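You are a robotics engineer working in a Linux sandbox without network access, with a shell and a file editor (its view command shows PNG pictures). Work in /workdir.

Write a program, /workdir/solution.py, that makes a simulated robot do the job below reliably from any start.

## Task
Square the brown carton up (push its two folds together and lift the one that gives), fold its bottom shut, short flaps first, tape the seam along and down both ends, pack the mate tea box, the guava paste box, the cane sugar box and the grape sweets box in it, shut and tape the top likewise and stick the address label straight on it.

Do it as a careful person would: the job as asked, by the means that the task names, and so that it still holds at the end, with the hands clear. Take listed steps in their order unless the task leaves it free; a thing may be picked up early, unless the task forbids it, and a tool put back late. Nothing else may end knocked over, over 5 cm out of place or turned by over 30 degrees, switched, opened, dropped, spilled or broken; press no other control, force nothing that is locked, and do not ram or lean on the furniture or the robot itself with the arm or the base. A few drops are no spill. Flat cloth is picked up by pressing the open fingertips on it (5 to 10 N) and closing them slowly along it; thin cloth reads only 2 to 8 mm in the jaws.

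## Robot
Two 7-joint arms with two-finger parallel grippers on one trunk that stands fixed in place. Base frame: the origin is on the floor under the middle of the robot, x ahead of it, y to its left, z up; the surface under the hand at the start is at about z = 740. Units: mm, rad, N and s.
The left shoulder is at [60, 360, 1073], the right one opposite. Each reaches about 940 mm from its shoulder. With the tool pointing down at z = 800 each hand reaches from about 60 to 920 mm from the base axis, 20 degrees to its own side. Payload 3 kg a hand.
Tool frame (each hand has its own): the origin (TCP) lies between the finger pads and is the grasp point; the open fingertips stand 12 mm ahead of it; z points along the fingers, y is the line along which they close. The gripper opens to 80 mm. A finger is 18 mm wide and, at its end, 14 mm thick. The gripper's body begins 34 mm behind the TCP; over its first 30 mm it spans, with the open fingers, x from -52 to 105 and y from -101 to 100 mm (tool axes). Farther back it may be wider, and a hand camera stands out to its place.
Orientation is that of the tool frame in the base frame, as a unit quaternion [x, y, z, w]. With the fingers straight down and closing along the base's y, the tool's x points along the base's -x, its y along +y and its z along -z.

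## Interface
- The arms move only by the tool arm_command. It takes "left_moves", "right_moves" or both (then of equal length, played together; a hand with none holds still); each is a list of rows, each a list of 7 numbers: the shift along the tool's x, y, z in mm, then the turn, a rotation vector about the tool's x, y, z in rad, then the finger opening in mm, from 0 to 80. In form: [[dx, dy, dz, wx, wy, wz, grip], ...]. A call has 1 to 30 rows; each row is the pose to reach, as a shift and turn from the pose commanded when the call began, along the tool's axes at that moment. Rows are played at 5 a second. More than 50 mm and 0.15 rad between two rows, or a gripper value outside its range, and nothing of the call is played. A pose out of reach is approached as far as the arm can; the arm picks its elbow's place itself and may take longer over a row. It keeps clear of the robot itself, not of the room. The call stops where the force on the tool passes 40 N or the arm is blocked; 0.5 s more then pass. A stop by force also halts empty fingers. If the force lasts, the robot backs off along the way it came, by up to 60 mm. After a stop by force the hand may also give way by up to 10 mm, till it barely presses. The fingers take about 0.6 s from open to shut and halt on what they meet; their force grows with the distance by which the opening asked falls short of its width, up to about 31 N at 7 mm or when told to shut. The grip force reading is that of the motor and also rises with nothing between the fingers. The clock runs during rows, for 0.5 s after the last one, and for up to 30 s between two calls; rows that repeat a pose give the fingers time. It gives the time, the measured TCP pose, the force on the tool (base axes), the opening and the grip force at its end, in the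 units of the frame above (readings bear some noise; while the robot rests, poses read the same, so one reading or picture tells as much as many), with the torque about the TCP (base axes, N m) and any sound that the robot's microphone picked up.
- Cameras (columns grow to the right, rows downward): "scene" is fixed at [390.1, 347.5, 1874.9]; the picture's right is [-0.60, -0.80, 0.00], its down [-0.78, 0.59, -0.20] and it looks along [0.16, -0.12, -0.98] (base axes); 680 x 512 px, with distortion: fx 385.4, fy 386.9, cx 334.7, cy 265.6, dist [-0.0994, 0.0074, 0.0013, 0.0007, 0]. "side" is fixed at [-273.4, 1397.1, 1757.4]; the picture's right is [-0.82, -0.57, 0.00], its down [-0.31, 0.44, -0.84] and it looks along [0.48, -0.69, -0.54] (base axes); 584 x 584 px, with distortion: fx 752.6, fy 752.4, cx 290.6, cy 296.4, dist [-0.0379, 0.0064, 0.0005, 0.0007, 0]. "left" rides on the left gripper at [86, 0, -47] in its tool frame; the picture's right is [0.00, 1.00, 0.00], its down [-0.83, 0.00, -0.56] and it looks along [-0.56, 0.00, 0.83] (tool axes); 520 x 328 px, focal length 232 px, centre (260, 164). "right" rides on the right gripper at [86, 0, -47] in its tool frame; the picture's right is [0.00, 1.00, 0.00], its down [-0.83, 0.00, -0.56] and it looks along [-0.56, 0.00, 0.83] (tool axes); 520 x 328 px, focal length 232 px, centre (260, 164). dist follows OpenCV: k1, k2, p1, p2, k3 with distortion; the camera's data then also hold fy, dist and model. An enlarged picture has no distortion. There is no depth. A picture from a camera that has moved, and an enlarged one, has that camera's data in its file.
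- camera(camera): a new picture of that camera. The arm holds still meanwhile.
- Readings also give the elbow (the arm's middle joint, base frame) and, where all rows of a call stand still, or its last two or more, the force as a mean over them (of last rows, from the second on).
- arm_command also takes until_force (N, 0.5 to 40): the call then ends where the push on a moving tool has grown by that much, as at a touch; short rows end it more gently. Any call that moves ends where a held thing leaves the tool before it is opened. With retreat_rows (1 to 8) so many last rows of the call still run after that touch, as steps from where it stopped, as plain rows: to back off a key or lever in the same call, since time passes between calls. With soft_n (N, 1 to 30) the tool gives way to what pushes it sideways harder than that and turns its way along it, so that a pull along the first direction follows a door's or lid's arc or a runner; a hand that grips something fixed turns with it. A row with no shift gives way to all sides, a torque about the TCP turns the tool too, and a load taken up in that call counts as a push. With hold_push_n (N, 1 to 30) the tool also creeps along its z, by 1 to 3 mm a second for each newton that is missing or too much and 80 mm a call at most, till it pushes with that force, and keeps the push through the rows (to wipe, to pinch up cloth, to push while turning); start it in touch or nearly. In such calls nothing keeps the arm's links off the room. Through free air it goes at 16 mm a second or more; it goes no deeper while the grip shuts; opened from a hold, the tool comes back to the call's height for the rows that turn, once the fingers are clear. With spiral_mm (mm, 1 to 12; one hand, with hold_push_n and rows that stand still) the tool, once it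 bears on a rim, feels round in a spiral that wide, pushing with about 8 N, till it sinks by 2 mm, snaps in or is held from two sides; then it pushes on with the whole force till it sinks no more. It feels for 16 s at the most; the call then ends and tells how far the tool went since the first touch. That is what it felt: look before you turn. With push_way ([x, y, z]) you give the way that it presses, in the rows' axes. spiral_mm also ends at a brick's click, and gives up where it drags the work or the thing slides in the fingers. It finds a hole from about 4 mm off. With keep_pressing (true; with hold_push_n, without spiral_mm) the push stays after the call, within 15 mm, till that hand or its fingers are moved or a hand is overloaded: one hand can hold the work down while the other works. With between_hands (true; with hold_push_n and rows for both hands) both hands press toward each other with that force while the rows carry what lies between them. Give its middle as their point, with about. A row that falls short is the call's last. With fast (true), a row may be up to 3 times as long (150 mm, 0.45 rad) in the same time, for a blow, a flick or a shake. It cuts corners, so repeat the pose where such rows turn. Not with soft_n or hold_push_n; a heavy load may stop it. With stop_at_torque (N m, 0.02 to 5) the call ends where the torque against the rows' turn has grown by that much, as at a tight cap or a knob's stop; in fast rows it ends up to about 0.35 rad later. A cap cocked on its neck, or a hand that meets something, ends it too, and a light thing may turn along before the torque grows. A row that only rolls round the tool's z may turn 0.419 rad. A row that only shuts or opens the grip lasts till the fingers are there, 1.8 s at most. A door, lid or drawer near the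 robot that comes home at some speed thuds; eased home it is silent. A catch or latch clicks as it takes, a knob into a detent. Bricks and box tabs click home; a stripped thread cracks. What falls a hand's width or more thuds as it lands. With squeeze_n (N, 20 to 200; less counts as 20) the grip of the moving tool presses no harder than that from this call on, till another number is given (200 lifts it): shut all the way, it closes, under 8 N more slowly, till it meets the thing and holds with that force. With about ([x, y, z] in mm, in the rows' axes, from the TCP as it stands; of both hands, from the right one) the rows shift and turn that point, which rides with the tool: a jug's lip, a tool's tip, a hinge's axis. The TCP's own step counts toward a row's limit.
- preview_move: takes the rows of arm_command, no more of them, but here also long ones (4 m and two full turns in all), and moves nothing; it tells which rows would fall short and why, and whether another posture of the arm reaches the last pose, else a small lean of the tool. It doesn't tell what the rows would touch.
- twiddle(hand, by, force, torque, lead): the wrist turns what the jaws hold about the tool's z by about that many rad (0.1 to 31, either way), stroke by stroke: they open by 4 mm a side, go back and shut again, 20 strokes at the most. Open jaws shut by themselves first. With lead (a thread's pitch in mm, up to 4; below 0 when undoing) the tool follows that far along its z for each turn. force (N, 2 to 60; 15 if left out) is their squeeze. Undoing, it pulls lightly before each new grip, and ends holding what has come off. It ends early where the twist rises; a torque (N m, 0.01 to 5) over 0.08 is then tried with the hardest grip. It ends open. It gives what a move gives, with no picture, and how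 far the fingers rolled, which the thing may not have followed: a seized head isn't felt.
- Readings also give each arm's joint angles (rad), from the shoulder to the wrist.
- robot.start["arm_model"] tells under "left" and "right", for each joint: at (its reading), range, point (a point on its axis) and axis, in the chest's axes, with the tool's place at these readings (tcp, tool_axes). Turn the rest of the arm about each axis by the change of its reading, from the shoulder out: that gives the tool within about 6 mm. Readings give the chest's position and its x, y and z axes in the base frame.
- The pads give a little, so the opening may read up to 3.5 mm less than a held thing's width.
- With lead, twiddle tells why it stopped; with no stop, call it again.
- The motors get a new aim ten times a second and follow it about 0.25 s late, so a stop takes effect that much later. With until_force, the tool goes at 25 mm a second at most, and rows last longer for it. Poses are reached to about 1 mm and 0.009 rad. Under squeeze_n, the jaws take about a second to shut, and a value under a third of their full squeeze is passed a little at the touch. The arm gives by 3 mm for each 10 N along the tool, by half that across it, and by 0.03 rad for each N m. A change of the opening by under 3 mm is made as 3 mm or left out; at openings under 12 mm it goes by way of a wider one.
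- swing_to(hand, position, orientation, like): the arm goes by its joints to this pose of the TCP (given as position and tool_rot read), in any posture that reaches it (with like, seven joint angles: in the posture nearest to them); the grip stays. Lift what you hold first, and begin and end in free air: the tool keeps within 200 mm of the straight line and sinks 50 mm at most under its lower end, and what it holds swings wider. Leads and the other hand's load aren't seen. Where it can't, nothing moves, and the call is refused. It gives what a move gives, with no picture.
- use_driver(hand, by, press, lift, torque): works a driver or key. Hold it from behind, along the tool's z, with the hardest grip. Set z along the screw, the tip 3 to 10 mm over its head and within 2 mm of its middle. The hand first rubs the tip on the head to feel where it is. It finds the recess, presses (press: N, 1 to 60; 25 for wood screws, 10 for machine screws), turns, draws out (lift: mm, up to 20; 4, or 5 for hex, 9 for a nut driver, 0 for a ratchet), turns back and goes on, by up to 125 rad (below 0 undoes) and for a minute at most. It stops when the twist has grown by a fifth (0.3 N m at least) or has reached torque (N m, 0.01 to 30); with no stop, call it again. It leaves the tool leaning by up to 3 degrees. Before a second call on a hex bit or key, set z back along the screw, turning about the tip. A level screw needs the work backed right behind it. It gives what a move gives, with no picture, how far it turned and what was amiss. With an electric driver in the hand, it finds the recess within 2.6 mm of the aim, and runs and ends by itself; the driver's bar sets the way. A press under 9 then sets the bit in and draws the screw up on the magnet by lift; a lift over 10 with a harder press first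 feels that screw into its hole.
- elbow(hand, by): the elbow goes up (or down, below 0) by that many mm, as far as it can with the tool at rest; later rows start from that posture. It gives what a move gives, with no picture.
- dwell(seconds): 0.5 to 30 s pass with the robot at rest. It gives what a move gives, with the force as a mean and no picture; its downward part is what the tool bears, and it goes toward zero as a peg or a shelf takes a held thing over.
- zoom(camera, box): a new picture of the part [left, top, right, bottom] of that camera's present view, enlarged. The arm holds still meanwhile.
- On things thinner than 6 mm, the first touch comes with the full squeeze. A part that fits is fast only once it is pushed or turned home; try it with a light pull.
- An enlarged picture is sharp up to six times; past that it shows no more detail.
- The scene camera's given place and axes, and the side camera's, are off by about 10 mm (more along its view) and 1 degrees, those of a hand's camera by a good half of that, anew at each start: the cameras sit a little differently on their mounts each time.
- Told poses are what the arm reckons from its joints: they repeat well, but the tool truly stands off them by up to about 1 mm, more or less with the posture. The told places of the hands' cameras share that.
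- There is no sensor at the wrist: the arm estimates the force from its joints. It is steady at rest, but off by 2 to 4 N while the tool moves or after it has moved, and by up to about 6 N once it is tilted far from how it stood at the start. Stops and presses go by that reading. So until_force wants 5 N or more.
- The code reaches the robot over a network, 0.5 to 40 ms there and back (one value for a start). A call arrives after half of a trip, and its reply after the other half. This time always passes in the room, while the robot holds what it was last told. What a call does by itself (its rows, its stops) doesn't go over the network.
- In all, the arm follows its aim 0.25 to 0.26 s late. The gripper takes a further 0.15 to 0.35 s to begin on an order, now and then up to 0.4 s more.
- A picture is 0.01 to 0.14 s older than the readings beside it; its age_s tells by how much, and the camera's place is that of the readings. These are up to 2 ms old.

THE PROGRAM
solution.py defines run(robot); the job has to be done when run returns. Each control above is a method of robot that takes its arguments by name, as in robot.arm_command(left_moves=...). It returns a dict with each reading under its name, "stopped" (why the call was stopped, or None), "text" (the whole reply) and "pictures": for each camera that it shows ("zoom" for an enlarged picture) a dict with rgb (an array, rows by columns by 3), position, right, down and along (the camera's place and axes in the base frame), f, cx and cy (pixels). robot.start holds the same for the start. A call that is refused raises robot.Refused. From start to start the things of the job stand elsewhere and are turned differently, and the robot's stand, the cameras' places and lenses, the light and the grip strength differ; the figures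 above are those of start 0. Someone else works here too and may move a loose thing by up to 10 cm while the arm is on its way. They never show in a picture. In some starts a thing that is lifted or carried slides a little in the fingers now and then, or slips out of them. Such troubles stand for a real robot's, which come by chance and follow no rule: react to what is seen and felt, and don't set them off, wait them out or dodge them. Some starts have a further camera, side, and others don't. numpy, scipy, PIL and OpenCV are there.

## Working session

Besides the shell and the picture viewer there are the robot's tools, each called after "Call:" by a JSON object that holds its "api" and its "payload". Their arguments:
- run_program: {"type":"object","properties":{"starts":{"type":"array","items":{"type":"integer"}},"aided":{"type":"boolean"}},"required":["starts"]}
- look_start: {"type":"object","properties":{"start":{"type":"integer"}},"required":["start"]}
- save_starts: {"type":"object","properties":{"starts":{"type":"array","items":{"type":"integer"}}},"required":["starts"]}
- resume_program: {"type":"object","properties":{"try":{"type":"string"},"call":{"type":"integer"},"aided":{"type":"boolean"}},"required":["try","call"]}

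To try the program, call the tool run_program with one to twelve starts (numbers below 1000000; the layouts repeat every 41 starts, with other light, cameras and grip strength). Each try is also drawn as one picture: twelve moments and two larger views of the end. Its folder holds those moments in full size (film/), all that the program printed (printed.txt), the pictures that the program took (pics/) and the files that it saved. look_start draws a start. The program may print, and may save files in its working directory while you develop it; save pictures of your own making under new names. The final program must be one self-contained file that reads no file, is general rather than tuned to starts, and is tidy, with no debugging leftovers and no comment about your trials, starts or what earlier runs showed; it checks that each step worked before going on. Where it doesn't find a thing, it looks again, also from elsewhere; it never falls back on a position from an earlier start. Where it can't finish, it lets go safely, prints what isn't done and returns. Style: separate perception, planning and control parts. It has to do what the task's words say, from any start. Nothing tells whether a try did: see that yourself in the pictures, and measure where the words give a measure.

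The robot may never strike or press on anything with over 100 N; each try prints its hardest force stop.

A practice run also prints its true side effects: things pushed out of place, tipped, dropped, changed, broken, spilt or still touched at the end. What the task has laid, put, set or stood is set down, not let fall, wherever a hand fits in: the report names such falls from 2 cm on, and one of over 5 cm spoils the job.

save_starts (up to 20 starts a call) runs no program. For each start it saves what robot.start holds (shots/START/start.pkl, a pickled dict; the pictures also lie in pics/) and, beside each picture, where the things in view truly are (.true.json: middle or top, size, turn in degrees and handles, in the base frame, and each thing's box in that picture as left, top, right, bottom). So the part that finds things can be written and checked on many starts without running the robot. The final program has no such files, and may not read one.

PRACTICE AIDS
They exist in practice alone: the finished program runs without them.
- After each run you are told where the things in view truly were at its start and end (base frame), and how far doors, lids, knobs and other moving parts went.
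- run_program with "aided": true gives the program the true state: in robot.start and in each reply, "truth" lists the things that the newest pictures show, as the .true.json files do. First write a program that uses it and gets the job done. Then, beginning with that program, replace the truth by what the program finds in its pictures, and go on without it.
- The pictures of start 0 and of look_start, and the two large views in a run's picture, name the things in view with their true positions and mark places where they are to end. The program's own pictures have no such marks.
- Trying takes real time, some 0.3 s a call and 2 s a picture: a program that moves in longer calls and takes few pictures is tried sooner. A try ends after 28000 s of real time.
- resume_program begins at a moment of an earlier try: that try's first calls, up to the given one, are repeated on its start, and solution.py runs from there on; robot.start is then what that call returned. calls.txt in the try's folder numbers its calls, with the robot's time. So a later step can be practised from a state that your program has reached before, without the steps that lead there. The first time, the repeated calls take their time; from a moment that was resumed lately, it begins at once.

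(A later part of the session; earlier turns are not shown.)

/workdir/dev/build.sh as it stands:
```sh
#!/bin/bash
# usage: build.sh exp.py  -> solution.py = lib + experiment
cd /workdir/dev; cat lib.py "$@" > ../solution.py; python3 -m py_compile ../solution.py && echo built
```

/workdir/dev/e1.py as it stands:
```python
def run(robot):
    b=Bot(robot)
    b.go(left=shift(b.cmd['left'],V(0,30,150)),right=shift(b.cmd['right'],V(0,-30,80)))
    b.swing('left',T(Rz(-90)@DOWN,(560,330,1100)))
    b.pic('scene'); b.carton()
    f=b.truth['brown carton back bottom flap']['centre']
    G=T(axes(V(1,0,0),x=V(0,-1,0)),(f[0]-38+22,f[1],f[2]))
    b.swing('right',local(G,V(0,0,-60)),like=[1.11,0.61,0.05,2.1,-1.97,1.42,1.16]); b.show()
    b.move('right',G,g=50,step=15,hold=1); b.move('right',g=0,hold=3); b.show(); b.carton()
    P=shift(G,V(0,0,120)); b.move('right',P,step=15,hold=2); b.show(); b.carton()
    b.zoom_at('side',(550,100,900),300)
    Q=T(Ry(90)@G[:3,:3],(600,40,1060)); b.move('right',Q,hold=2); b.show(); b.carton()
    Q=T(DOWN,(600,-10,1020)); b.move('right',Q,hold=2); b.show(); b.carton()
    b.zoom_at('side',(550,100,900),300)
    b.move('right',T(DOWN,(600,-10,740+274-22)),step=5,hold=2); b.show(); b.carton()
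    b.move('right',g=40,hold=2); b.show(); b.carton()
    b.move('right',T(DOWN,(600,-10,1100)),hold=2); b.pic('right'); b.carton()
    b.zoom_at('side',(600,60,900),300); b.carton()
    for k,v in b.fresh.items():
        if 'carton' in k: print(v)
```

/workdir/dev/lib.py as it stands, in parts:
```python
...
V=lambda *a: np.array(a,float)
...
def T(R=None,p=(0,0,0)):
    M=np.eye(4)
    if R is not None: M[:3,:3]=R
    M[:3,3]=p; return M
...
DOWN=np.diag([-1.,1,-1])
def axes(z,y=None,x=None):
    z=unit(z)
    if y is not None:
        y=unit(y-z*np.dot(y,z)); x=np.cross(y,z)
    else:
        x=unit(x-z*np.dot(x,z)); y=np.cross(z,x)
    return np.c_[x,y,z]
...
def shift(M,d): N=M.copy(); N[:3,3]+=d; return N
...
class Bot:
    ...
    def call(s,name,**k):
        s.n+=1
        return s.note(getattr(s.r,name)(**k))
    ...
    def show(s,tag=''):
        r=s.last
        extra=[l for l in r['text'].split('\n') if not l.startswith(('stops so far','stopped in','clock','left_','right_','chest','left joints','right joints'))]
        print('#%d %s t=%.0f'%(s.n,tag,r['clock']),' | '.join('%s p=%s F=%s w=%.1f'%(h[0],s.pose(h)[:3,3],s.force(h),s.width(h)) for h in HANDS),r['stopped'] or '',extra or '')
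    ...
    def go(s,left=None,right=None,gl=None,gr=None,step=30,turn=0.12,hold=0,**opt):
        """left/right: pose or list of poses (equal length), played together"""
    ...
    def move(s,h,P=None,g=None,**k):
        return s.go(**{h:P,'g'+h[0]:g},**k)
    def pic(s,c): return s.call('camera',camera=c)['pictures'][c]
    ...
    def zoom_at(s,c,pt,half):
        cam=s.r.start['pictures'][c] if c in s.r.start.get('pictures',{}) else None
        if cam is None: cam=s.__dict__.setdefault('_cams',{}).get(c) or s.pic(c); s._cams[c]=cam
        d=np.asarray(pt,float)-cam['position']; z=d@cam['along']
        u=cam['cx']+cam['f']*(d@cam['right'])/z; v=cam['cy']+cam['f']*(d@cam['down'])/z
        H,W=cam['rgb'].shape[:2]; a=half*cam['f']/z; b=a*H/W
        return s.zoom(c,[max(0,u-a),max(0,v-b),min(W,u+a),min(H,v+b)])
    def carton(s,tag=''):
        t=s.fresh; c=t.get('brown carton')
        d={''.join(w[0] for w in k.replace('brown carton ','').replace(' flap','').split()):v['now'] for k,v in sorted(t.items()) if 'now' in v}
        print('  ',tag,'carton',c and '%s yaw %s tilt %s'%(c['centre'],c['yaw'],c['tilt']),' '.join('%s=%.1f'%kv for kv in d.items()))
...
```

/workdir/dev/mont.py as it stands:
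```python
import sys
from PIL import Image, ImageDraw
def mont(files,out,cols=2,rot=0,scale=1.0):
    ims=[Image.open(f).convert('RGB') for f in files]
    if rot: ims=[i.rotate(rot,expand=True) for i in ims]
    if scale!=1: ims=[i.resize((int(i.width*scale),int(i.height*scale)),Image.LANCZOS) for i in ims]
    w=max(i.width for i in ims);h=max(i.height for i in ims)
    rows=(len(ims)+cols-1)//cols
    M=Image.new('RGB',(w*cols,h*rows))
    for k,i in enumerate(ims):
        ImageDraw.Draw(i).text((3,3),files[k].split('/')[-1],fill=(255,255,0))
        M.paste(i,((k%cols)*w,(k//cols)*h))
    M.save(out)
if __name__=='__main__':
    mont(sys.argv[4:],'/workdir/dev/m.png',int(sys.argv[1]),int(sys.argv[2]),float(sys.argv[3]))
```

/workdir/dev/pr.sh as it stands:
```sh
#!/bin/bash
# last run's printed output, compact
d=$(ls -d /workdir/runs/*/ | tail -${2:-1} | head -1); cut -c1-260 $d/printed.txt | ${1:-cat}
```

```bash
cd /workdir; dev/pr.sh | cut -c1-180 | head -16; python3 dev/mont.py 3 0 0.9 $(ls $(ls -d runs/*/ | tail -1)pics/*zoom.png)
```

```text
    carton [574.0, 145.0, 742.0] yaw -90.0 tilt 0 bb=0.0 bt=0.1 bw=100.2 lb=0.0 lt=0.0 lw=79.8 rb=-0.0 rt=-0.0
#4  t=53 l p=[ 559.8  330.1 1100. ] F=[-0.5  0.   0. ] w=30.2 | r p=[399.  119.2 892.9] F=[ 0.7  0.1 -1.4] w=30.4  
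#6  t=56 l p=[ 559.9  330.  1100. ] F=[-0.3 -0.1 -0.3] w=30.2 | r p=[458.8 118.9 892.6] F=[ 0.1  0.6 -1.4] w=0.0  
    carton [580.0, 195.0, 742.0] yaw -116.0 tilt 0 bb=1.4 bt=0.1 bw=87.4 fb=1.2 ft=0.1 lb=1.5 lw=92.6 rb=1.4 rt=-0.0
#7  t=59 l p=[ 559.9  330.  1100. ] F=[-0.3  0.1 -0.1] w=30.2 | r p=[ 458.7  118.8 1012.9] F=[-0.8  2.2  1.1] w=0.0  
    carton [580.0, 196.0, 742.0] yaw -116.0 tilt 0 bb=0.7 bt=0.1 bw=100.2 fb=1.2 lb=1.5 lt=0.0 lw=79.8 rb=1.5 rt=-0.0
#10  t=63 l p=[ 560.  330. 1100.] F=[-0.6 -0.2 -0.4] w=30.2 | r p=[ 599.5   40.  1060. ] F=[ 2.7 -2.  -0.5] w=0.0  
    carton [580.0, 196.0, 742.0] yaw -116.0 tilt 0 bb=0.7 bt=0.1 bw=100.2 lb=1.5 lt=0.0 lw=79.8 rb=1.5 rt=-0.0 rw=79.8
#11  t=66 l p=[ 560.  330. 1100.] F=[-0.6 -0.2 -0.8] w=30.2 | r p=[ 599.6  -10.  1019.7] F=[ 1.6  0.7 -1.1] w=0.0  
    carton [580.0, 196.0, 742.0] yaw -116.0 tilt 0 bb=0.7 bt=0.1 bw=100.2 lb=1.5 lw=79.8 rb=1.5 rt=-0.0 rw=79.8
#13  t=68 l p=[ 560.   330.  1099.9] F=[-0.5 -0.5 -0.3] w=30.2 | r p=[599.7 -10.1 992.3] F=[ 2.2 -1.3 -1.7] w=0.0  
    carton [580.0, 196.0, 742.0] yaw -116.0 tilt 0 bb=0.7 bt=0.1 bw=100.2 lb=1.5 lw=79.8 rb=1.5 rt=-0.0 rw=79.8
#14  t=70 l p=[ 559.9  330.1 1100. ] F=[-0.5 -0.6 -0.5] w=30.2 | r p=[599.7 -10.1 992.3] F=[ 2.  -1.4 -1.7] w=40.0  
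    carton [580.0, 196.0, 742.0] yaw -116.0 tilt 0 bb=0.7 bt=0.1 bw=100.2 lb=1.5 lw=79.8 rb=1.5 rt=-0.0 rw=79.8
    carton [580.0, 196.0, 742.0] yaw -116.0 tilt 0 bb=0.7 bt=0.1 bw=100.2 lb=1.5 lt=0.0 lw=79.8 rb=1.5 rt=-0.0 rw=79.8
    carton [580.0, 196.0, 742.0] yaw -116.0 tilt 0 bb=0.7 bt=0.1 bw=100.2 lb=1.5 lt=0.0 lw=79.8 rb=1.5 rt=-0.0 rw=79.8
```

View /workdir/dev/m.png

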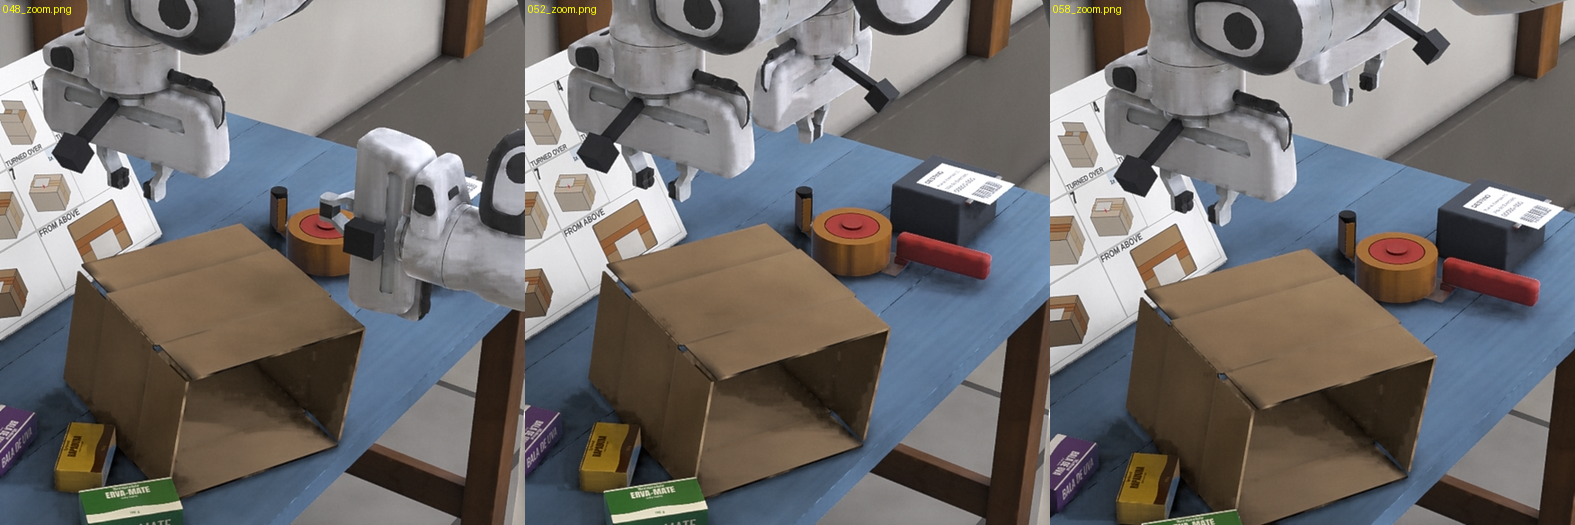

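```bash
cd /workdir; sed -i 's/b.swing(.right.,local(G,V(0,0,-60)),like=\[1.11,0.61,0.05,2.1,-1.97,1.42,1.16\]); b.show()/b.move("right",shift(b.cmd["right"],V(-60,0,150))); b.swing("right",shift(G,V(-30,-60,220)),like=[1.11,0.61,0.05,2.1,-1.97,1.42,1.16]); b.move("right",[shift(G,V(-60,0,150)),shift(G,V(-60,0,0))]); b.show()/' dev/e1.py; dev/build.sh e1.py
```

```text
built
```

Call:
{"api": "resume_program", "payload": {"try": "runs/017_start0", "call": 30, "aided": true}}

```text
start 0: the program ran to its end; ended at 76 s after 19 calls; force stops 0; side effects: none; picture: runs/019_start0/film.png
truly, at the start (base frame, mm): brown carton middle [575.0, 155.0, 742.0], turned -90.0 degrees; mate tea box middle [506.0, 385.0, 759.0], turned -136.0 degrees; brown carton inside top [520.0, 155.0, 818.0], turned -90.0 degrees; guava paste box middle [439.0, 528.0, 757.0], turned 87.0 degrees; cane sugar box middle [619.0, 355.0, 755.0], turned -63.0 degrees; grape sweets box middle [719.0, 391.0, 756.0], turned 103.0 degrees; address label middle [565.0, -370.0, 815.0], turned -90.0 degrees; brown carton back top flap middle [674.0, 5.0, 751.0], turned to 0.0 degrees (shut 90.0, open 0.0); brown carton back wall middle [575.0, 5.0, 751.0], turned to 178.0 degrees (shut 90.0, open 0.0); red tape gun middle [614.0, -218.0, 769.0], turned 5.0 degrees; brown carton back bottom flap middle [476.0, 5.0, 751.0], turned to 0.0 degrees (shut 90.0, open 0.0); brown carton front top flap middle [674.0, 155.0, 742.0], turned to 0.0 degrees (shut 90.0, open 0.0); brown carton left top flap middle [670.0, 190.0, 748.0], turned to 0.0 degrees (shut 90.0, open 0.0); brown carton left bottom flap middle [480.0, 190.0, 748.0], turned to 0.0 degrees (shut 90.0, open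 0.0); table football ball middle [557.0, 554.0, 763.0], turned -176.0 degrees; brown carton left wall middle [575.0, 190.0, 748.0], turned to 2.0 degrees (shut 90.0, open 0.0)
truly, at the end (base frame, mm): brown carton middle [630.0, 141.0, 876.0], turned 180.0 degrees; mate tea box middle [505.0, 386.0, 759.0], turned -136.0 degrees; brown carton inside top [630.0, 64.0, 931.0], turned 180.0 degrees; guava paste box middle [439.0, 528.0, 757.0], turned 87.0 degrees; cane sugar box middle [619.0, 355.0, 755.0], turned -63.0 degrees; grape sweets box middle [719.0, 391.0, 756.0], turned 103.0 degrees; address label middle [565.0, -370.0, 815.0], turned -90.0 degrees; brown carton back bottom flap middle [601.0, -10.0, 975.0], turned to -0.1 degrees (shut 90.0, open 0.0); brown carton right bottom flap middle [503.0, 66.0, 971.0], turned to -0.0 degrees (shut 90.0, open 0.0); brown carton left bottom flap middle [727.0, 65.0, 971.0], turned to 0.0 degrees (shut 90.0, open 0.0); brown carton front bottom flap middle [630.0, 141.0, 975.0], turned to 0.1 degrees (shut 90.0, open 0.0); brown carton back wall middle [601.0, -10.0, 876.0], turned to 101.3 degrees (shut 90.0, open 0.0); brown carton right wall middle [503.0, 66.0, 876.0], turned to 78.7 degrees (shut 90.0, open 0.0); brown carton left wall middle [727.0, 65.0, 876.0], turned to 78.7 degrees (shut 90.0, open 0.0); brown carton back top flap middle [601.0, -10.0, 778.0], turned to 0.1 degrees (shut 90.0, open 0.0); brown carton right top flap middle [503.0, 66.0, 782.0], turned to -0.0 degrees (shut 90.0, open 0.0)
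truly, parts that move: brown carton back top flap turns from 90 (shut) to 0 (open) degrees: 0 at the start, 0 to 0.1 on the way, 0.1 at the end; brown carton back wall turns from 90 (shut) to 0 (open) degrees: 178 at the start, 100.2 to 178 on the way, 101.3 at the end; brown carton back bottom flap turns from 90 (shut) to 0 (open) degrees: 0 at the start, -2.4 to 1.9 on the way, -0.1 at the end; brown carton front top flap turns from 90 (shut) to 0 (open) degrees: 0 at the start, 0 to 0.1 on the way, 0.1 at the end; brown carton left top flap turns from 90 (shut) to 0 (open) degrees: 0 at the start, 0 to 0 on the way, 0 at the end; brown carton left bottom flap turns from 90 (shut) to 0 (open) degrees: 0 at the start, 0 to 0 on the way, 0 at the end; brown carton left wall turns from 90 (shut) to 0 (open) degrees: 2 at the start, 2 to 79.8 on the way, 78.7 at the end; brown carton right wall turns from 90 (shut) to 0 (open) degrees: 79.8 at the start, 78.7 to 79.8 on the way, 78.7 at the end
4  
    carton [630.0, 141.0, 876.0] yaw 180.0 tilt 90 bb=-0.1 bt=0.1 bw=101.3 fb=0.1 lb=0.0 lw=78.7 rb=-0.0 rt=-0.0 rw=78.7
    carton [630.0, 141.0, 876.0] yaw 180.0 tilt 90 bb=-0.1 bt=0.1 bw=101.3 fb=0.1 lb=0.0 lw=78.7 rb=-0.0 rt=-0.0 rw=78.7
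    carton [630.0, 141.0, 876.0] yaw 180.0 tilt 90 bb=-0.1 bt=0.1 bw=101.3 fb=0.1 lb=0.0 lw=78.7 rb=-0.0 rt=-0.0 rw=78.7
{'name': 'brown carton', 'centre': [630.0, 141.0, 876.0], 'size': [220.0, 121.0, 4.0], 'yaw': 180.0, 'tilt': 90, 'foot_top_z': [816.0, 937.0]}
{'name': 'brown carton inside', 'top': [630.0, 64.0, 931.0], 'size': [208.0, 138.0], 'yaw': 180.0}
{'name': 'brown carton back bottom flap', 'centre': [601.0, -10.0, 975.0], 'handles': [[565.0, -10.0, 1005.0]], 'moves': 'turns', 'axis': [-1.0, 0.0, 0.0], 'pivot': [601.0, -10.0, 937.0], 'now': -0.1, 'shut_open': [90.0, 0.0]}
{'name': 'brown carton right bottom flap', 'centre': [503.0, 66.0, 971.0], 'handles': [[508.0, 89.0, 1001.0]], 'moves': 'turns', 'axis': [0.2, 0.98, 0.0], 'pivot': [503.0, 66.0, 933.0], 'now': -0.0, 'shut_open': [90.0, 0.0]}
{'name': 'brown carton left bottom flap', 'centre': [727.0, 65.0, 971.0], 'handles': [[722.0, 41.0, 1001.0]], 'moves': 'turns', 'axis': [-0.2, -0.98, 0.0], 'pivot': [727.0, 65.0, 933.0], 'now': 0.0, 'shut_open': [90.0, 0.0]}
{'name': 'brown carton front bottom flap', 'centre': [630.0, 141.0, 975.0], 'handles': [[666.0, 141.0, 1005.0]], 'moves': 'turns', 'axis': [1.0, 0.0, 0.0], 'pivot': [630.0, 141.0, 937.0], 'now': 0.1, 'shut_open': [90.0, 0.0]}
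{'name': 'brown carton back wall', 'centre': [601.0, -10.0, 876.0], 'moves': 'turns', 'axis': [0.0, 0.0, 1.0], 'pivot': [491.0, -8.0, 876.0], 'now': 101.3, 'shut_open': [90.0, 0.0]}
{'name': 'brown carton right wall', 'centre': [503.0, 66.0, 876.0], 'moves': 'turns', 'axis': [0.0, 0.0, 1.0], 'pivot': [520.0, 139.0, 876.0], 'now': 78.7, 'shut_open': [90.0, 0.0]}
{'name': 'brown carton left wall', 'centre': [727.0, 65.0, 876.0], 'moves': 'turns', 'axis': [0.0, 0.0, 1.0], 'pivot': [711.0, -8.0, 876.0], 'now': 78.7, 'shut_open': [90.0, 0.0]}
{'name': 'brown carton back top flap', 'centre': [601.0, -10.0, 778.0], 'handles': [[601.0, -10.0, 748.0]], 'moves': 'turns', 'axis': [1.0, 0.0, 0.0], 'pivot': [601.0, -10.0, 816.0], 'now': 0.1, 'shut_open': [90.0, 0.0]}
{'name': 'brown carton right top flap', 'centre': [503.0, 66.0, 782.0], 'handles': [[503.0, 66.0, 752.0]], 'moves': 'turns', 'axis': [-0.2, -0.98, 0.0], 'pivot': [503.0, 66.0, 820.0], 'now': -0.0, 'shut_open': [90.0, 0.0]}
```

```bash
cd /workdir; dev/pr.sh | cut -c1-180 | head -16; python3 dev/mont.py 3 0 0.8 $(ls $(ls -d runs/*/ | tail -1)pics/*zoom.png)
```

```text
    carton [574.0, 145.0, 742.0] yaw -90.0 tilt 0 bb=0.0 bt=0.1 bw=100.2 lb=0.0 lt=0.0 lw=79.8 rb=-0.0 rt=-0.0 rw=79.8
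#6  t=56 l p=[ 560.1  329.9 1100.2] F=[-0.4 -0.2 -0.9] w=30.2 | r p=[399.  118.9 893.3] F=[ 0.7  0.9 -1.2] w=30.4  
#8  t=60 l p=[ 560.2  330.  1100.2] F=[-0.2 -0.3 -1.2] w=30.2 | r p=[459.2 119.  893.3] F=[-1.   0.4 -0.2] w=3.2  
    carton [574.0, 145.0, 742.0] yaw -90.0 tilt 0 bb=0.1 bt=0.1 bw=100.2 fb=0.1 lb=0.0 lt=0.0 lw=79.8 rb=-0.0 rt=-0.0 rw=79.8
#9  t=62 l p=[ 560.2  330.  1100.1] F=[ 0.2  0.1 -1.2] w=30.2 | r p=[ 458.7  119.1 1012.9] F=[-1.   2.7 -0.8] w=3.4  
    carton [567.0, 146.0, 859.0] yaw -90.0 tilt 2 bb=1.9 bt=0.1 bw=100.2 fb=0.1 lb=0.0 lt=0.0 lw=79.8 rb=-0.0 rw=79.8
#12  t=66 l p=[ 559.9  330.  1100.3] F=[-0.4 -0.1 -1. ] w=30.2 | r p=[ 599.4   39.8 1059.8] F=[ 1.9 -0.2 -2.1] w=3.4  
    carton [452.0, 67.0, 938.0] yaw -90.0 tilt 87 bb=-2.4 bt=0.1 bw=100.8 fb=0.1 lb=0.0 lw=79.2 rb=-0.0 rt=-0.0 rw=79.2
#13  t=70 l p=[ 560.1  330.1 1100.1] F=[-0.1 -0.2 -0.9] w=30.2 | r p=[ 600.1  -10.4 1020.5] F=[ 0.5 -0.4 -2.2] w=3.2  
    carton [630.0, 137.0, 899.0] yaw 180.0 tilt 87 bb=-2.4 bt=0.1 bw=101.2 fb=0.1 lb=0.0 lw=78.8 rb=-0.0 rt=-0.0 rw=78.8
#15  t=72 l p=[ 560.   330.  1100.2] F=[-0.2 -0.3 -0.9] w=30.2 | r p=[600.1 -10.9 991.7] F=[ 2.1 -1.1 -0.6] w=3.4  
    carton [629.0, 140.0, 876.0] yaw 180.0 tilt 90 bb=-0.1 bt=0.1 bw=101.3 fb=0.1 lb=0.0 lw=78.7 rb=-0.0 rt=-0.0 rw=78.7
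#16  t=74 l p=[ 560.   330.  1100.2] F=[-0.1 -0.4 -0.9] w=30.2 | r p=[600.7 -10.  991.8] F=[ 1.9 -0.3 -0.3] w=40.4  
    carton [630.0, 141.0, 876.0] yaw 180.0 tilt 90 bb=-0.1 bt=0.1 bw=101.3 fb=0.1 lb=0.0 lw=78.7 rb=-0.0 rt=-0.0 rw=78.7
    carton [630.0, 141.0, 876.0] yaw 180.0 tilt 90 bb=-0.1 bt=0.1 bw=101.3 fb=0.1 lb=0.0 lw=78.7 rb=-0.0 rt=-0.0 rw=78.7
    carton [630.0, 141.0, 876.0] yaw 180.0 tilt 90 bb=-0.1 bt=0.1 bw=101.3 fb=0.1 lb=0.0 lw=78.7 rb=-0.0 rt=-0.0 rw=78.7
```

View /workdir/dev/m.png

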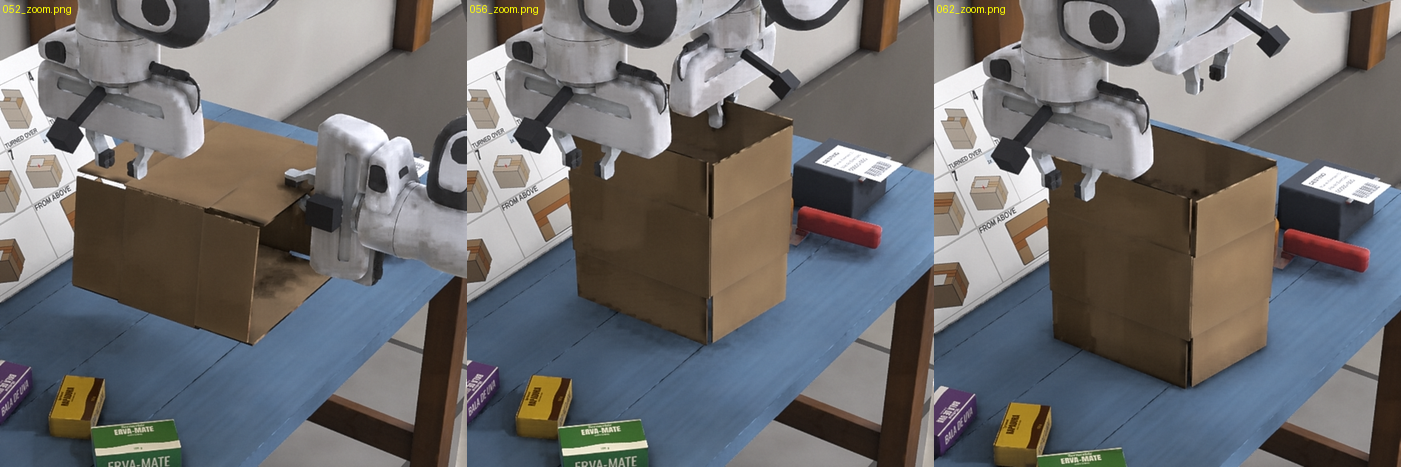

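```bash
cd /workdir; cat > dev/fl.py <<'E'
UP=V(0,0,1)
def flapfinger(pivot,inward,phi,r,R,gapmm=0,half=14):
    """tool pose whose fingertip block touches the flap's outer face at radius r"""
    a=np.radians(phi); d=inward*np.sin(a)+UP*np.cos(a); n=-inward*np.cos(a)+UP*np.sin(a)
    corners=np.array([[sx*9,sy*half,10] for sx in(-1,1) for sy in(-1,1)])@R.T
    low=(corners@n).min()
    return T(R,pivot+d*r+n*(1.8+gapmm-low)-d*(R[:,2]@d)*10)
def leaned(inward,lean):
    """closing axis along the hinge, camera outward, top leaning outward"""
    a=np.radians(lean); return axes(-UP*np.cos(a)+inward*np.sin(a),x=-inward)
def flap(b,name):
    f=b.truth['brown carton %s flap'%name]; return np.array(f['pivot']),np.array(f['axis']),f['now']
E
cat > dev/e1.py <<'E'
def run(robot):
    b=Bot(robot); b.pic('side'); b.carton()
    pl=V(630,141,937); pr=V(601,-10,937); pl[0]=pr[0]=615
    il=V(0,-1,0); ir=V(0,1,0)
    P=lambda phi,gap=0,r=50:dict(left=flapfinger(pl,il,phi,r,leaned(il,30),gap),right=flapfinger(pr,ir,phi,r,leaned(ir,30),gap))
    up=lambda d,z:{h:shift(v,V(0,0,z)) for h,v in d.items()}
    b.go(**up(P(0,25),100),gl=0,gr=0); b.go(**P(0,25)); b.go(**P(0,3),step=8)
    now=0
    for top in (10,25,50,75,92):
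        for phi in np.arange(now+10,top,10).tolist()+[top]:
            b.go(**P(phi),step=8,hold=1)
        b.show(top); b.carton()
        now=max(0,top-45)
        path=[P(p,0 if p>now else 5) for p in np.linspace(top,now,5)]
        b.go(left=[p['left'] for p in path],right=[p['right'] for p in path],step=8,hold=2); b.show('back %d'%now); b.carton()
    b.go(**up(P(now,5),80)); b.carton()
    b.call('dwell',seconds=15); b.carton()
    b.zoom_at('side',(600,60,900),300)
E
dev/build.sh fl.py e1.py; tail -2 runs/019_start0/calls.txt
```

```text
built
48 75.6 s camera
49 75.6 s zoom
```

Call:
{"api": "resume_program", "payload": {"try": "runs/019_start0", "call": 49, "aided": true}}

```text
start 0: the program ran to its end; ended at 136 s after 36 calls; force stops 0; side effects: none; picture: runs/020_start0/film.png
truly, at the start (base frame, mm): brown carton middle [575.0, 155.0, 742.0], turned -90.0 degrees; mate tea box middle [506.0, 385.0, 759.0], turned -136.0 degrees; brown carton inside top [520.0, 155.0, 818.0], turned -90.0 degrees; guava paste box middle [439.0, 528.0, 757.0], turned 87.0 degrees; cane sugar box middle [619.0, 355.0, 755.0], turned -63.0 degrees; grape sweets box middle [719.0, 391.0, 756.0], turned 103.0 degrees; address label middle [565.0, -370.0, 815.0], turned -90.0 degrees; brown carton back top flap middle [674.0, 5.0, 751.0], turned to 0.0 degrees (shut 90.0, open 0.0); brown carton back wall middle [575.0, 5.0, 751.0], turned to 178.0 degrees (shut 90.0, open 0.0); red tape gun middle [614.0, -218.0, 769.0], turned 5.0 degrees; brown carton back bottom flap middle [476.0, 5.0, 751.0], turned to 0.0 degrees (shut 90.0, open 0.0); brown carton front top flap middle [674.0, 155.0, 742.0], turned to 0.0 degrees (shut 90.0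, open 0.0); brown carton left top flap middle [670.0, 190.0, 748.0], turned to 0.0 degrees (shut 90.0, open 0.0); brown carton left bottom flap middle [480.0, 190.0, 748.0], turned to 0.0 degrees (shut 90.0, open 0.0); table football ball middle [557.0, 554.0, 763.0], turned -176.0 degrees; brown carton left wall middle [575.0, 190.0, 748.0], turned to 2.0 degrees (shut 90.0, open 0.0)
truly, at the end (base frame, mm): brown carton middle [698.0, 57.0, 876.0], turned 176.0 degrees; mate tea box middle [505.0, 386.0, 759.0], turned -136.0 degrees; guava paste box middle [439.0, 528.0, 757.0], turned 87.0 degrees; cane sugar box middle [619.0, 355.0, 755.0], turned -63.0 degrees; grape sweets box middle [719.0, 391.0, 756.0], turned 103.0 degrees; address label middle [565.0, -370.0, 815.0], turned -90.0 degrees; brown carton back bottom flap middle [588.0, -48.0, 975.0], turned to 1.4 degrees (shut 90.0, open 0.0); brown carton right bottom flap middle [532.0, 14.0, 971.0], turned to -0.8 degrees (shut 90.0, open 0.0); brown carton front bottom flap middle [698.0, 56.0, 975.0], turned to 1.4 degrees (shut 90.0, open 0.0); brown carton left bottom flap middle [754.0, -6.0, 971.0], turned to -0.6 degrees (shut 90.0, open 0.0); brown carton back wall middle [588.0, -49.0, 876.0], turned to 132.7 degrees (shut 90.0, open 0.0); brown carton right wall middle [532.0, 13.0, 876.0], turned to 47.3 degrees (shut 90.0, open 0.0); brown carton left wall middle [754.0, -5.0, 876.0], turned to 47.3 degrees (shut 90.0, open 0.0); brown carton right top flap middle [532.0, 13.0, 782.0], turned to 0.0 degrees (shut 90.0, open 0.0); brown carton back top flap middle [588.0, -49.0, 778.0], turned to 0.1 degrees (shut 90.0, open 0.0); brown carton front top flap middle [698.0, 57.0, 778.0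], turned to -0.1 degrees (shut 90.0, open 0.0)
truly, parts that move: brown carton back top flap turns from 90 (shut) to 0 (open) degrees: 0 at the start, -0.3 to 0.1 on the way, 0.1 at the end; brown carton back wall turns from 90 (shut) to 0 (open) degrees: 178 at the start, 100.2 to 178 on the way, 132.7 at the end; brown carton back bottom flap turns from 90 (shut) to 0 (open) degrees: 0 at the start, -2.4 to 3.4 on the way, 1.4 at the end; brown carton front top flap turns from 90 (shut) to 0 (open) degrees: 0 at the start, -0.1 to 0.5 on the way, -0.1 at the end; brown carton left top flap turns from 90 (shut) to 0 (open) degrees: 0 at the start, 0 to 0 on the way, 0 at the end; brown carton left bottom flap turns from 90 (shut) to 0 (open) degrees: 0 at the start, -0.6 to 0 on the way, -0.6 at the end; brown carton left wall turns from 90 (shut) to 0 (open) degrees: 2 at the start, 2 to 79.8 on the way, 47.3 at the end; brown carton right wall turns from 90 (shut) to 0 (open) degrees: 79.8 at the start, 10.2 to 79.8 on the way, 47.3 at the end
=0.0  
    carton [656.0, 134.0, 876.0] yaw -179.0 tilt 90 bb=3.4 bt=0.1 bw=117.8 fb=3.6 ft=0.5 lb=0.0 lw=62.2 rb=-0.0 rw=62.2
#6 back 0 t=84 l p=[615.6 160.2 995.6] F=[-0.3 -0.1 -1.7] w=0.0 | r p=[614.6 -29.9 995.8] F=[-0.2  0.3  0.5] w=0.0  
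    carton [656.0, 134.0, 876.0] yaw -179.0 tilt 90 bb=1.5 bt=0.1 bw=117.7 fb=1.4 ft=0.5 lb=0.0 lw=62.3 rb=-0.0 rw=62.3
#9 25 t=88 l p=[614.9 131.7 994.1] F=[ 0.2  2.  -0.8] w=0.0 | r p=[614.8  -0.5 994.2] F=[ 0.6 -1.7  0.3] w=0.0  
    carton [678.0, 119.0, 876.0] yaw -179.0 tilt 90 bb=2.4 bt=0.1 bw=137.5 fb=2.4 ft=0.5 lb=0.0 lw=42.5 rb=-0.0 rw=42.5
#10 back 0 t=90 l p=[615.7 160.6 995.4] F=[ 0.2 -1.8 -2.1] w=0.0 | r p=[614.9 -30.2 996. ] F=[-0.4  0.6 -0.5] w=0.0  
    carton [673.0, 121.0, 876.0] yaw 180.0 tilt 90 bb=1.4 bt=0.1 bw=120.0 fb=1.5 ft=0.5 lb=0.0 lw=60.0 rb=-0.0 rw=60.0
#15 50 t=95 l p=[615.4 110.  980.1] F=[-0.4  0.9 -0.6] w=0.0 | r p=[614.7  20.2 980.2] F=[ 0.6 -1.3  0.2] w=0.0  
    carton [692.0, 96.0, 876.0] yaw -179.0 tilt 90 bb=2.1 bt=0.1 bw=157.6 fb=2.1 ft=0.5 lb=-0.6 lw=22.4 rb=-0.6 rw=22.4
#16 back 5 t=98 l p=[615.2 156.  996.6] F=[-0.3  0.4 -1.7] w=0.0 | r p=[615.3 -25.1 996.8] F=[ 2.   0.1 -1.5] w=0.0  
    carton [692.0, 105.0, 876.0] yaw 180.0 tilt 86 bb=1.8 bt=0.1 bw=126.2 fb=1.4 lb=-0.6 lw=53.8 rb=-0.6 rt=-0.0 rw=53.8
#23 75 t=106 l p=[615.3  98.8 962.3] F=[-0.5  1.  -0.9] w=0.0 | r p=[615.   31.2 962.6] F=[ 2.5 -1.5 -0.9] w=0.0  
    carton [696.0, 84.0, 876.0] yaw -180.0 tilt 90 bb=1.8 bt=0.1 bw=167.1 fb=1.6 ft=0.5 lb=-0.6 lw=12.9 rb=-0.8 rw=12.9
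#24 back 30 t=109 l p=[615.4 131.  994.4] F=[ 0.  -0.5 -2.1] w=0.0 | r p=[614.9  -0.3 994.1] F=[ 0.4 -0.7 -1.7] w=0.0  
    carton [696.0, 102.0, 875.0] yaw -180.0 tilt 82 bb=1.8 bt=0.1 bw=139.4 fb=1.6 lb=-0.6 lw=40.6 rb=-0.8 rt=-0.0 rw=40.6
#31 92 t=116 l p=[615.7  95.9 950.7] F=[ 0.2  1.5 -1.5] w=0.0 | r p=[615.1  34.5 951.6] F=[ 1.  -2.7  3. ] w=0.0  
    carton [696.0, 80.0, 876.0] yaw -180.0 tilt 90 bb=1.7 bt=-0.3 bw=169.8 fb=1.4 ft=-0.1 lb=-0.6 lw=10.2 rb=-0.8 rw=10.2
#32 back 47 t=119 l p=[615.8 116.1 985.5] F=[ 0.1  0.4 -1.4] w=0.0 | r p=[614.7  14.6 985.6] F=[ 1.6 -0.1 -1.1] w=0.0  
    carton [696.0, 92.0, 876.0] yaw 180.0 tilt 85 bb=1.7 bt=-0.3 bw=153.0 fb=1.4 lb=-0.6 lw=27.0 rb=-0.8 rt=-0.0 rw=27.0
    carton [698.0, 57.0, 876.0] yaw 176.0 tilt 90 bb=1.4 bt=0.1 bw=132.7 fb=1.4 lb=-0.6 lw=47.3 rb=-0.8 rt=0.0 rw=47.3
    carton [698.0, 57.0, 876.0] yaw 176.0 tilt 90 bb=1.4 bt=0.1 bw=132.7 fb=1.4 lb=-0.6 lw=47.3 rb=-0.8 rt=0.0 rw=47.3
```

```bash
cd /workdir; dev/pr.sh | cut -c1-180 | head -14; python3 dev/mont.py 3 0 0.8 $(ls $(ls -d runs/*/ | tail -1)pics/*zoom.png | tail -1)
```

```text
    carton [630.0, 141.0, 876.0] yaw 180.0 tilt 90 bb=-0.1 bt=0.1 bw=101.3 fb=0.1 lb=0.0 lw=78.7 rb=-0.0 rt=-0.0 rw=78.7
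#5 10 t=82 l p=[615.6 146.1 995.8] F=[ 0.3  0.6 -2.2] w=0.0 | r p=[614.5 -15.8 995.9] F=[ 1.  -2.3 -0.5] w=0.0  
    carton [656.0, 134.0, 876.0] yaw -179.0 tilt 90 bb=3.4 bt=0.1 bw=117.8 fb=3.6 ft=0.5 lb=0.0 lw=62.2 rb=-0.0 rw=62.2
#6 back 0 t=84 l p=[615.6 160.2 995.6] F=[-0.3 -0.1 -1.7] w=0.0 | r p=[614.6 -29.9 995.8] F=[-0.2  0.3  0.5] w=0.0  
    carton [656.0, 134.0, 876.0] yaw -179.0 tilt 90 bb=1.5 bt=0.1 bw=117.7 fb=1.4 ft=0.5 lb=0.0 lw=62.3 rb=-0.0 rw=62.3
#9 25 t=88 l p=[614.9 131.7 994.1] F=[ 0.2  2.  -0.8] w=0.0 | r p=[614.8  -0.5 994.2] F=[ 0.6 -1.7  0.3] w=0.0  
    carton [678.0, 119.0, 876.0] yaw -179.0 tilt 90 bb=2.4 bt=0.1 bw=137.5 fb=2.4 ft=0.5 lb=0.0 lw=42.5 rb=-0.0 rw=42.5
#10 back 0 t=90 l p=[615.7 160.6 995.4] F=[ 0.2 -1.8 -2.1] w=0.0 | r p=[614.9 -30.2 996. ] F=[-0.4  0.6 -0.5] w=0.0  
    carton [673.0, 121.0, 876.0] yaw 180.0 tilt 90 bb=1.4 bt=0.1 bw=120.0 fb=1.5 ft=0.5 lb=0.0 lw=60.0 rb=-0.0 rw=60.0
#15 50 t=95 l p=[615.4 110.  980.1] F=[-0.4  0.9 -0.6] w=0.0 | r p=[614.7  20.2 980.2] F=[ 0.6 -1.3  0.2] w=0.0  
    carton [692.0, 96.0, 876.0] yaw -179.0 tilt 90 bb=2.1 bt=0.1 bw=157.6 fb=2.1 ft=0.5 lb=-0.6 lw=22.4 rb=-0.6 rw=22.4
#16 back 5 t=98 l p=[615.2 156.  996.6] F=[-0.3  0.4 -1.7] w=0.0 | r p=[615.3 -25.1 996.8] F=[ 2.   0.1 -1.5] w=0.0  
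    carton [692.0, 105.0, 876.0] yaw 180.0 tilt 86 bb=1.8 bt=0.1 bw=126.2 fb=1.4 lb=-0.6 lw=53.8 rb=-0.6 rt=-0.0 rw=53.8
#23 75 t=106 l p=[615.3  98.8 962.3] F=[-0.5  1.  -0.9] w=0.0 | r p=[615.   31.2 962.6] F=[ 2.5 -1.5 -0.9] w=0.0  
```

View /workdir/dev/m.png

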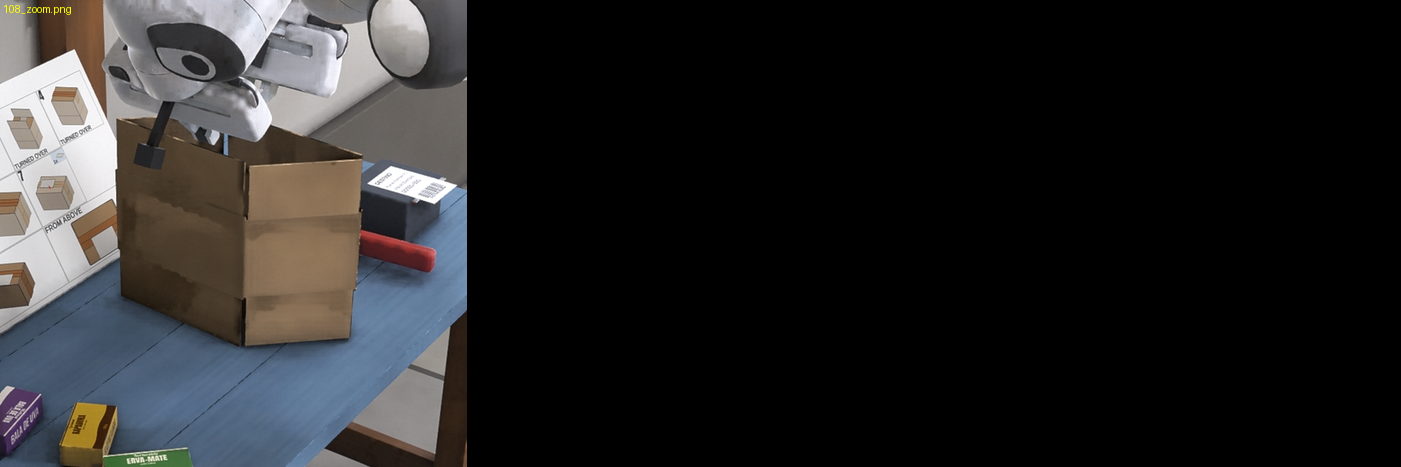

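```bash
cd /workdir
cat > dev/e1.py <<'E'
def run(robot):
    b=Bot(robot)
    R=b.cmd['right'][:3,:3]
    b.move('right',T(R,(670,40,1020))); b.move('right',T(R,(670,40,992)),step=5,hold=1); b.move('right',g=30,hold=2)
    b.move('right',T(R,(670,40,1100))); b.move('right',T(DOWN,(600,-200,1100)),g=0); b.move('left',T(DOWN,(600,300,1100)),g=0)
    b.pic('scene'); b.carton()
    for k in('left bottom','right bottom','back bottom'): print(flap(b,k))
E
dev/build.sh fl.py e1.py; sed -n '38,46p' runs/019_start0/calls.txt
```

```text
built
38 59.8 s arm_command
39 62.4 s arm_command
40 62.4 s camera
41 62.4 s zoom
42 66.2 s arm_command
43 70.0 s arm_command
44 70.0 s zoom
45 72.1 s arm_command
46 73.8 s arm_command
```

Call:
{"api": "resume_program", "payload": {"try": "runs/019_start0", "call": 42, "aided": true}}

```text
start 0: the program ran to its end; ended at 78 s after 7 calls; force stops 0; side effects: none; picture: runs/021_start0/film.png
truly, at the start (base frame, mm): brown carton middle [575.0, 155.0, 742.0], turned -90.0 degrees; mate tea box middle [506.0, 385.0, 759.0], turned -136.0 degrees; brown carton inside top [520.0, 155.0, 818.0], turned -90.0 degrees; guava paste box middle [439.0, 528.0, 757.0], turned 87.0 degrees; cane sugar box middle [619.0, 355.0, 755.0], turned -63.0 degrees; grape sweets box middle [719.0, 391.0, 756.0], turned 103.0 degrees; address label middle [565.0, -370.0, 815.0], turned -90.0 degrees; brown carton back top flap middle [674.0, 5.0, 751.0], turned to 0.0 degrees (shut 90.0, open 0.0); brown carton back wall middle [575.0, 5.0, 751.0], turned to 178.0 degrees (shut 90.0, open 0.0); red tape gun middle [614.0, -218.0, 769.0], turned 5.0 degrees; brown carton back bottom flap middle [476.0, 5.0, 751.0], turned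 to 0.0 degrees (shut 90.0, open 0.0); brown carton front top flap middle [674.0, 155.0, 742.0], turned to 0.0 degrees (shut 90.0, open 0.0); brown carton left top flap middle [670.0, 190.0, 748.0], turned to 0.0 degrees (shut 90.0, open 0.0); brown carton left bottom flap middle [480.0, 190.0, 748.0], turned to 0.0 degrees (shut 90.0, open 0.0); table football ball middle [557.0, 554.0, 763.0], turned -176.0 degrees; brown carton left wall middle [575.0, 190.0, 748.0], turned to 2.0 degrees (shut 90.0, open 0.0)
truly, at the end (base frame, mm): brown carton middle [520.0, 67.0, 876.0], turned -90.0 degrees; mate tea box middle [505.0, 386.0, 759.0], turned -136.0 degrees; brown carton inside top [596.0, 67.0, 931.0], turned -90.0 degrees; guava paste box middle [439.0, 528.0, 757.0], turned 87.0 degrees; cane sugar box middle [619.0, 355.0, 755.0], turned -63.0 degrees; grape sweets box middle [719.0, 391.0, 756.0], turned 103.0 degrees; address label middle [565.0, -370.0, 815.0], turned -90.0 degrees; brown carton left bottom flap middle [595.0, 165.0, 971.0], turned to 0.0 degrees (shut 90.0, open 0.0); brown carton right bottom flap middle [595.0, -59.0, 971.0], turned to -0.0 degrees (shut 90.0, open 0.0); brown carton left wall middle [595.0, 165.0, 876.0], turned to 79.2 degrees (shut 90.0, open 0.0); brown carton right wall middle [595.0, -59.0, 876.0], turned to 79.2 degrees (shut 90.0, open 0.0); brown carton front bottom flap middle [520.0, 67.0, 975.0], turned to 0.1 degrees (shut 90.0, open 0.0); brown carton back bottom flap middle [671.0, 40.0, 975.0], turned to -0.2 degrees (shut 90.0, open 0.0); red tape gun middle [614.0, -218.0, 769.0], turned 5.0 degrees; brown carton back wall middle [671.0, 40.0, 876.0], turned to 100.8 degrees (shut 90.0, open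 0.0); brown carton left top flap middle [595.0, 165.0, 782.0], turned to 0.0 degrees (shut 90.0, open 0.0)
truly, parts that move: brown carton back top flap turns from 90 (shut) to 0 (open) degrees: 0 at the start, 0 to 0.1 on the way, 0.1 at the end; brown carton back wall turns from 90 (shut) to 0 (open) degrees: 178 at the start, 100.2 to 178 on the way, 100.8 at the end; brown carton back bottom flap turns from 90 (shut) to 0 (open) degrees: 0 at the start, -3.1 to 1.9 on the way, -0.2 at the end; brown carton front top flap turns from 90 (shut) to 0 (open) degrees: 0 at the start, 0 to 0.1 on the way, 0.1 at the end; brown carton left top flap turns from 90 (shut) to 0 (open) degrees: 0 at the start, 0 to 0 on the way, 0 at the end; brown carton left bottom flap turns from 90 (shut) to 0 (open) degrees: 0 at the start, 0 to 0 on the way, 0 at the end; brown carton left wall turns from 90 (shut) to 0 (open) degrees: 2 at the start, 2 to 79.8 on the way, 79.2 at the end; brown carton right wall turns from 90 (shut) to 0 (open) degrees: 79.8 at the start, 79.2 to 79.8 on the way, 79.2 at the end
    carton [520.0, 67.0, 876.0] yaw -90.0 tilt 90 bb=-0.2 bw=100.8 fb=0.1 lb=0.0 lt=0.0 lw=79.2 rb=-0.0 rw=79.2
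(array([595., 165., 933.]), array([ 1. , -0.2,  0. ]), 0.0)
(array([595., -59., 933.]), array([-1. ,  0.2,  0. ]), -0.0)
(array([671.,  40., 937.]), array([ 0., -1.,  0.]), -0.2)
```

```bash
cd /workdir; cat >> dev/fl.py <<'E'
def edgeon(inward,lean,cam):
    """closing axis across the hinge, top leaning outward, camera toward cam"""
    a=np.radians(lean); return axes(-UP*np.cos(a)+inward*np.sin(a),x=cam)
def both(b,ps,**k):
    if isinstance(ps,dict): ps=[ps]
    return b.go(left=[p['left'] for p in ps],right=[p['right'] for p in ps],**k)
up=lambda d,z:{h:shift(v,V(0,0,z)) for h,v in d.items()}
E
cat > dev/e1.py <<'E'
def run(robot):
    b=Bot(robot); b.pic('side'); b.carton()
    pl=V(595-15,165,933); pr=V(595+15,-59,933)
    il=V(0,-1,0); ir=V(0,1,0); cam=V(-1,0,0)
    def P(phi,gap=0):
        r=np.interp(phi,[0,60,90,140],[55,50,40,32]); lean=50
        return dict(left=flapfinger(pl,il,phi,r,edgeon(il,lean,cam),gap),right=flapfinger(pr,ir,phi,r,edgeon(ir,lean,cam),gap))
    both(b,up(P(0,30),100)); both(b,P(0,30)); both(b,P(0,6),step=8)
    now=0
    for top in (10,25,50,90,110,130):
        for phi in np.arange(now+15,top,15).tolist()+[top]:
            both(b,P(phi),step=8,hold=1)
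        b.show(top); b.carton()
        if top in(90,130): b.zoom_at('side',(600,60,930),250)
        now=max(0,top*.45-5)
        both(b,[P(p,0 if p>now else 3) for p in np.linspace(top,now,5)],step=8,hold=2); b.show('back %d'%now); b.carton()
    both(b,up(P(now,25),80)); b.carton()
    b.call('dwell',seconds=15); b.carton()
    b.zoom_at('side',(600,60,930),250)
E
dev/build.sh fl.py e1.py; tail -1 runs/021_start0/calls.txt
```

```text
built
49 78.1 s camera
```

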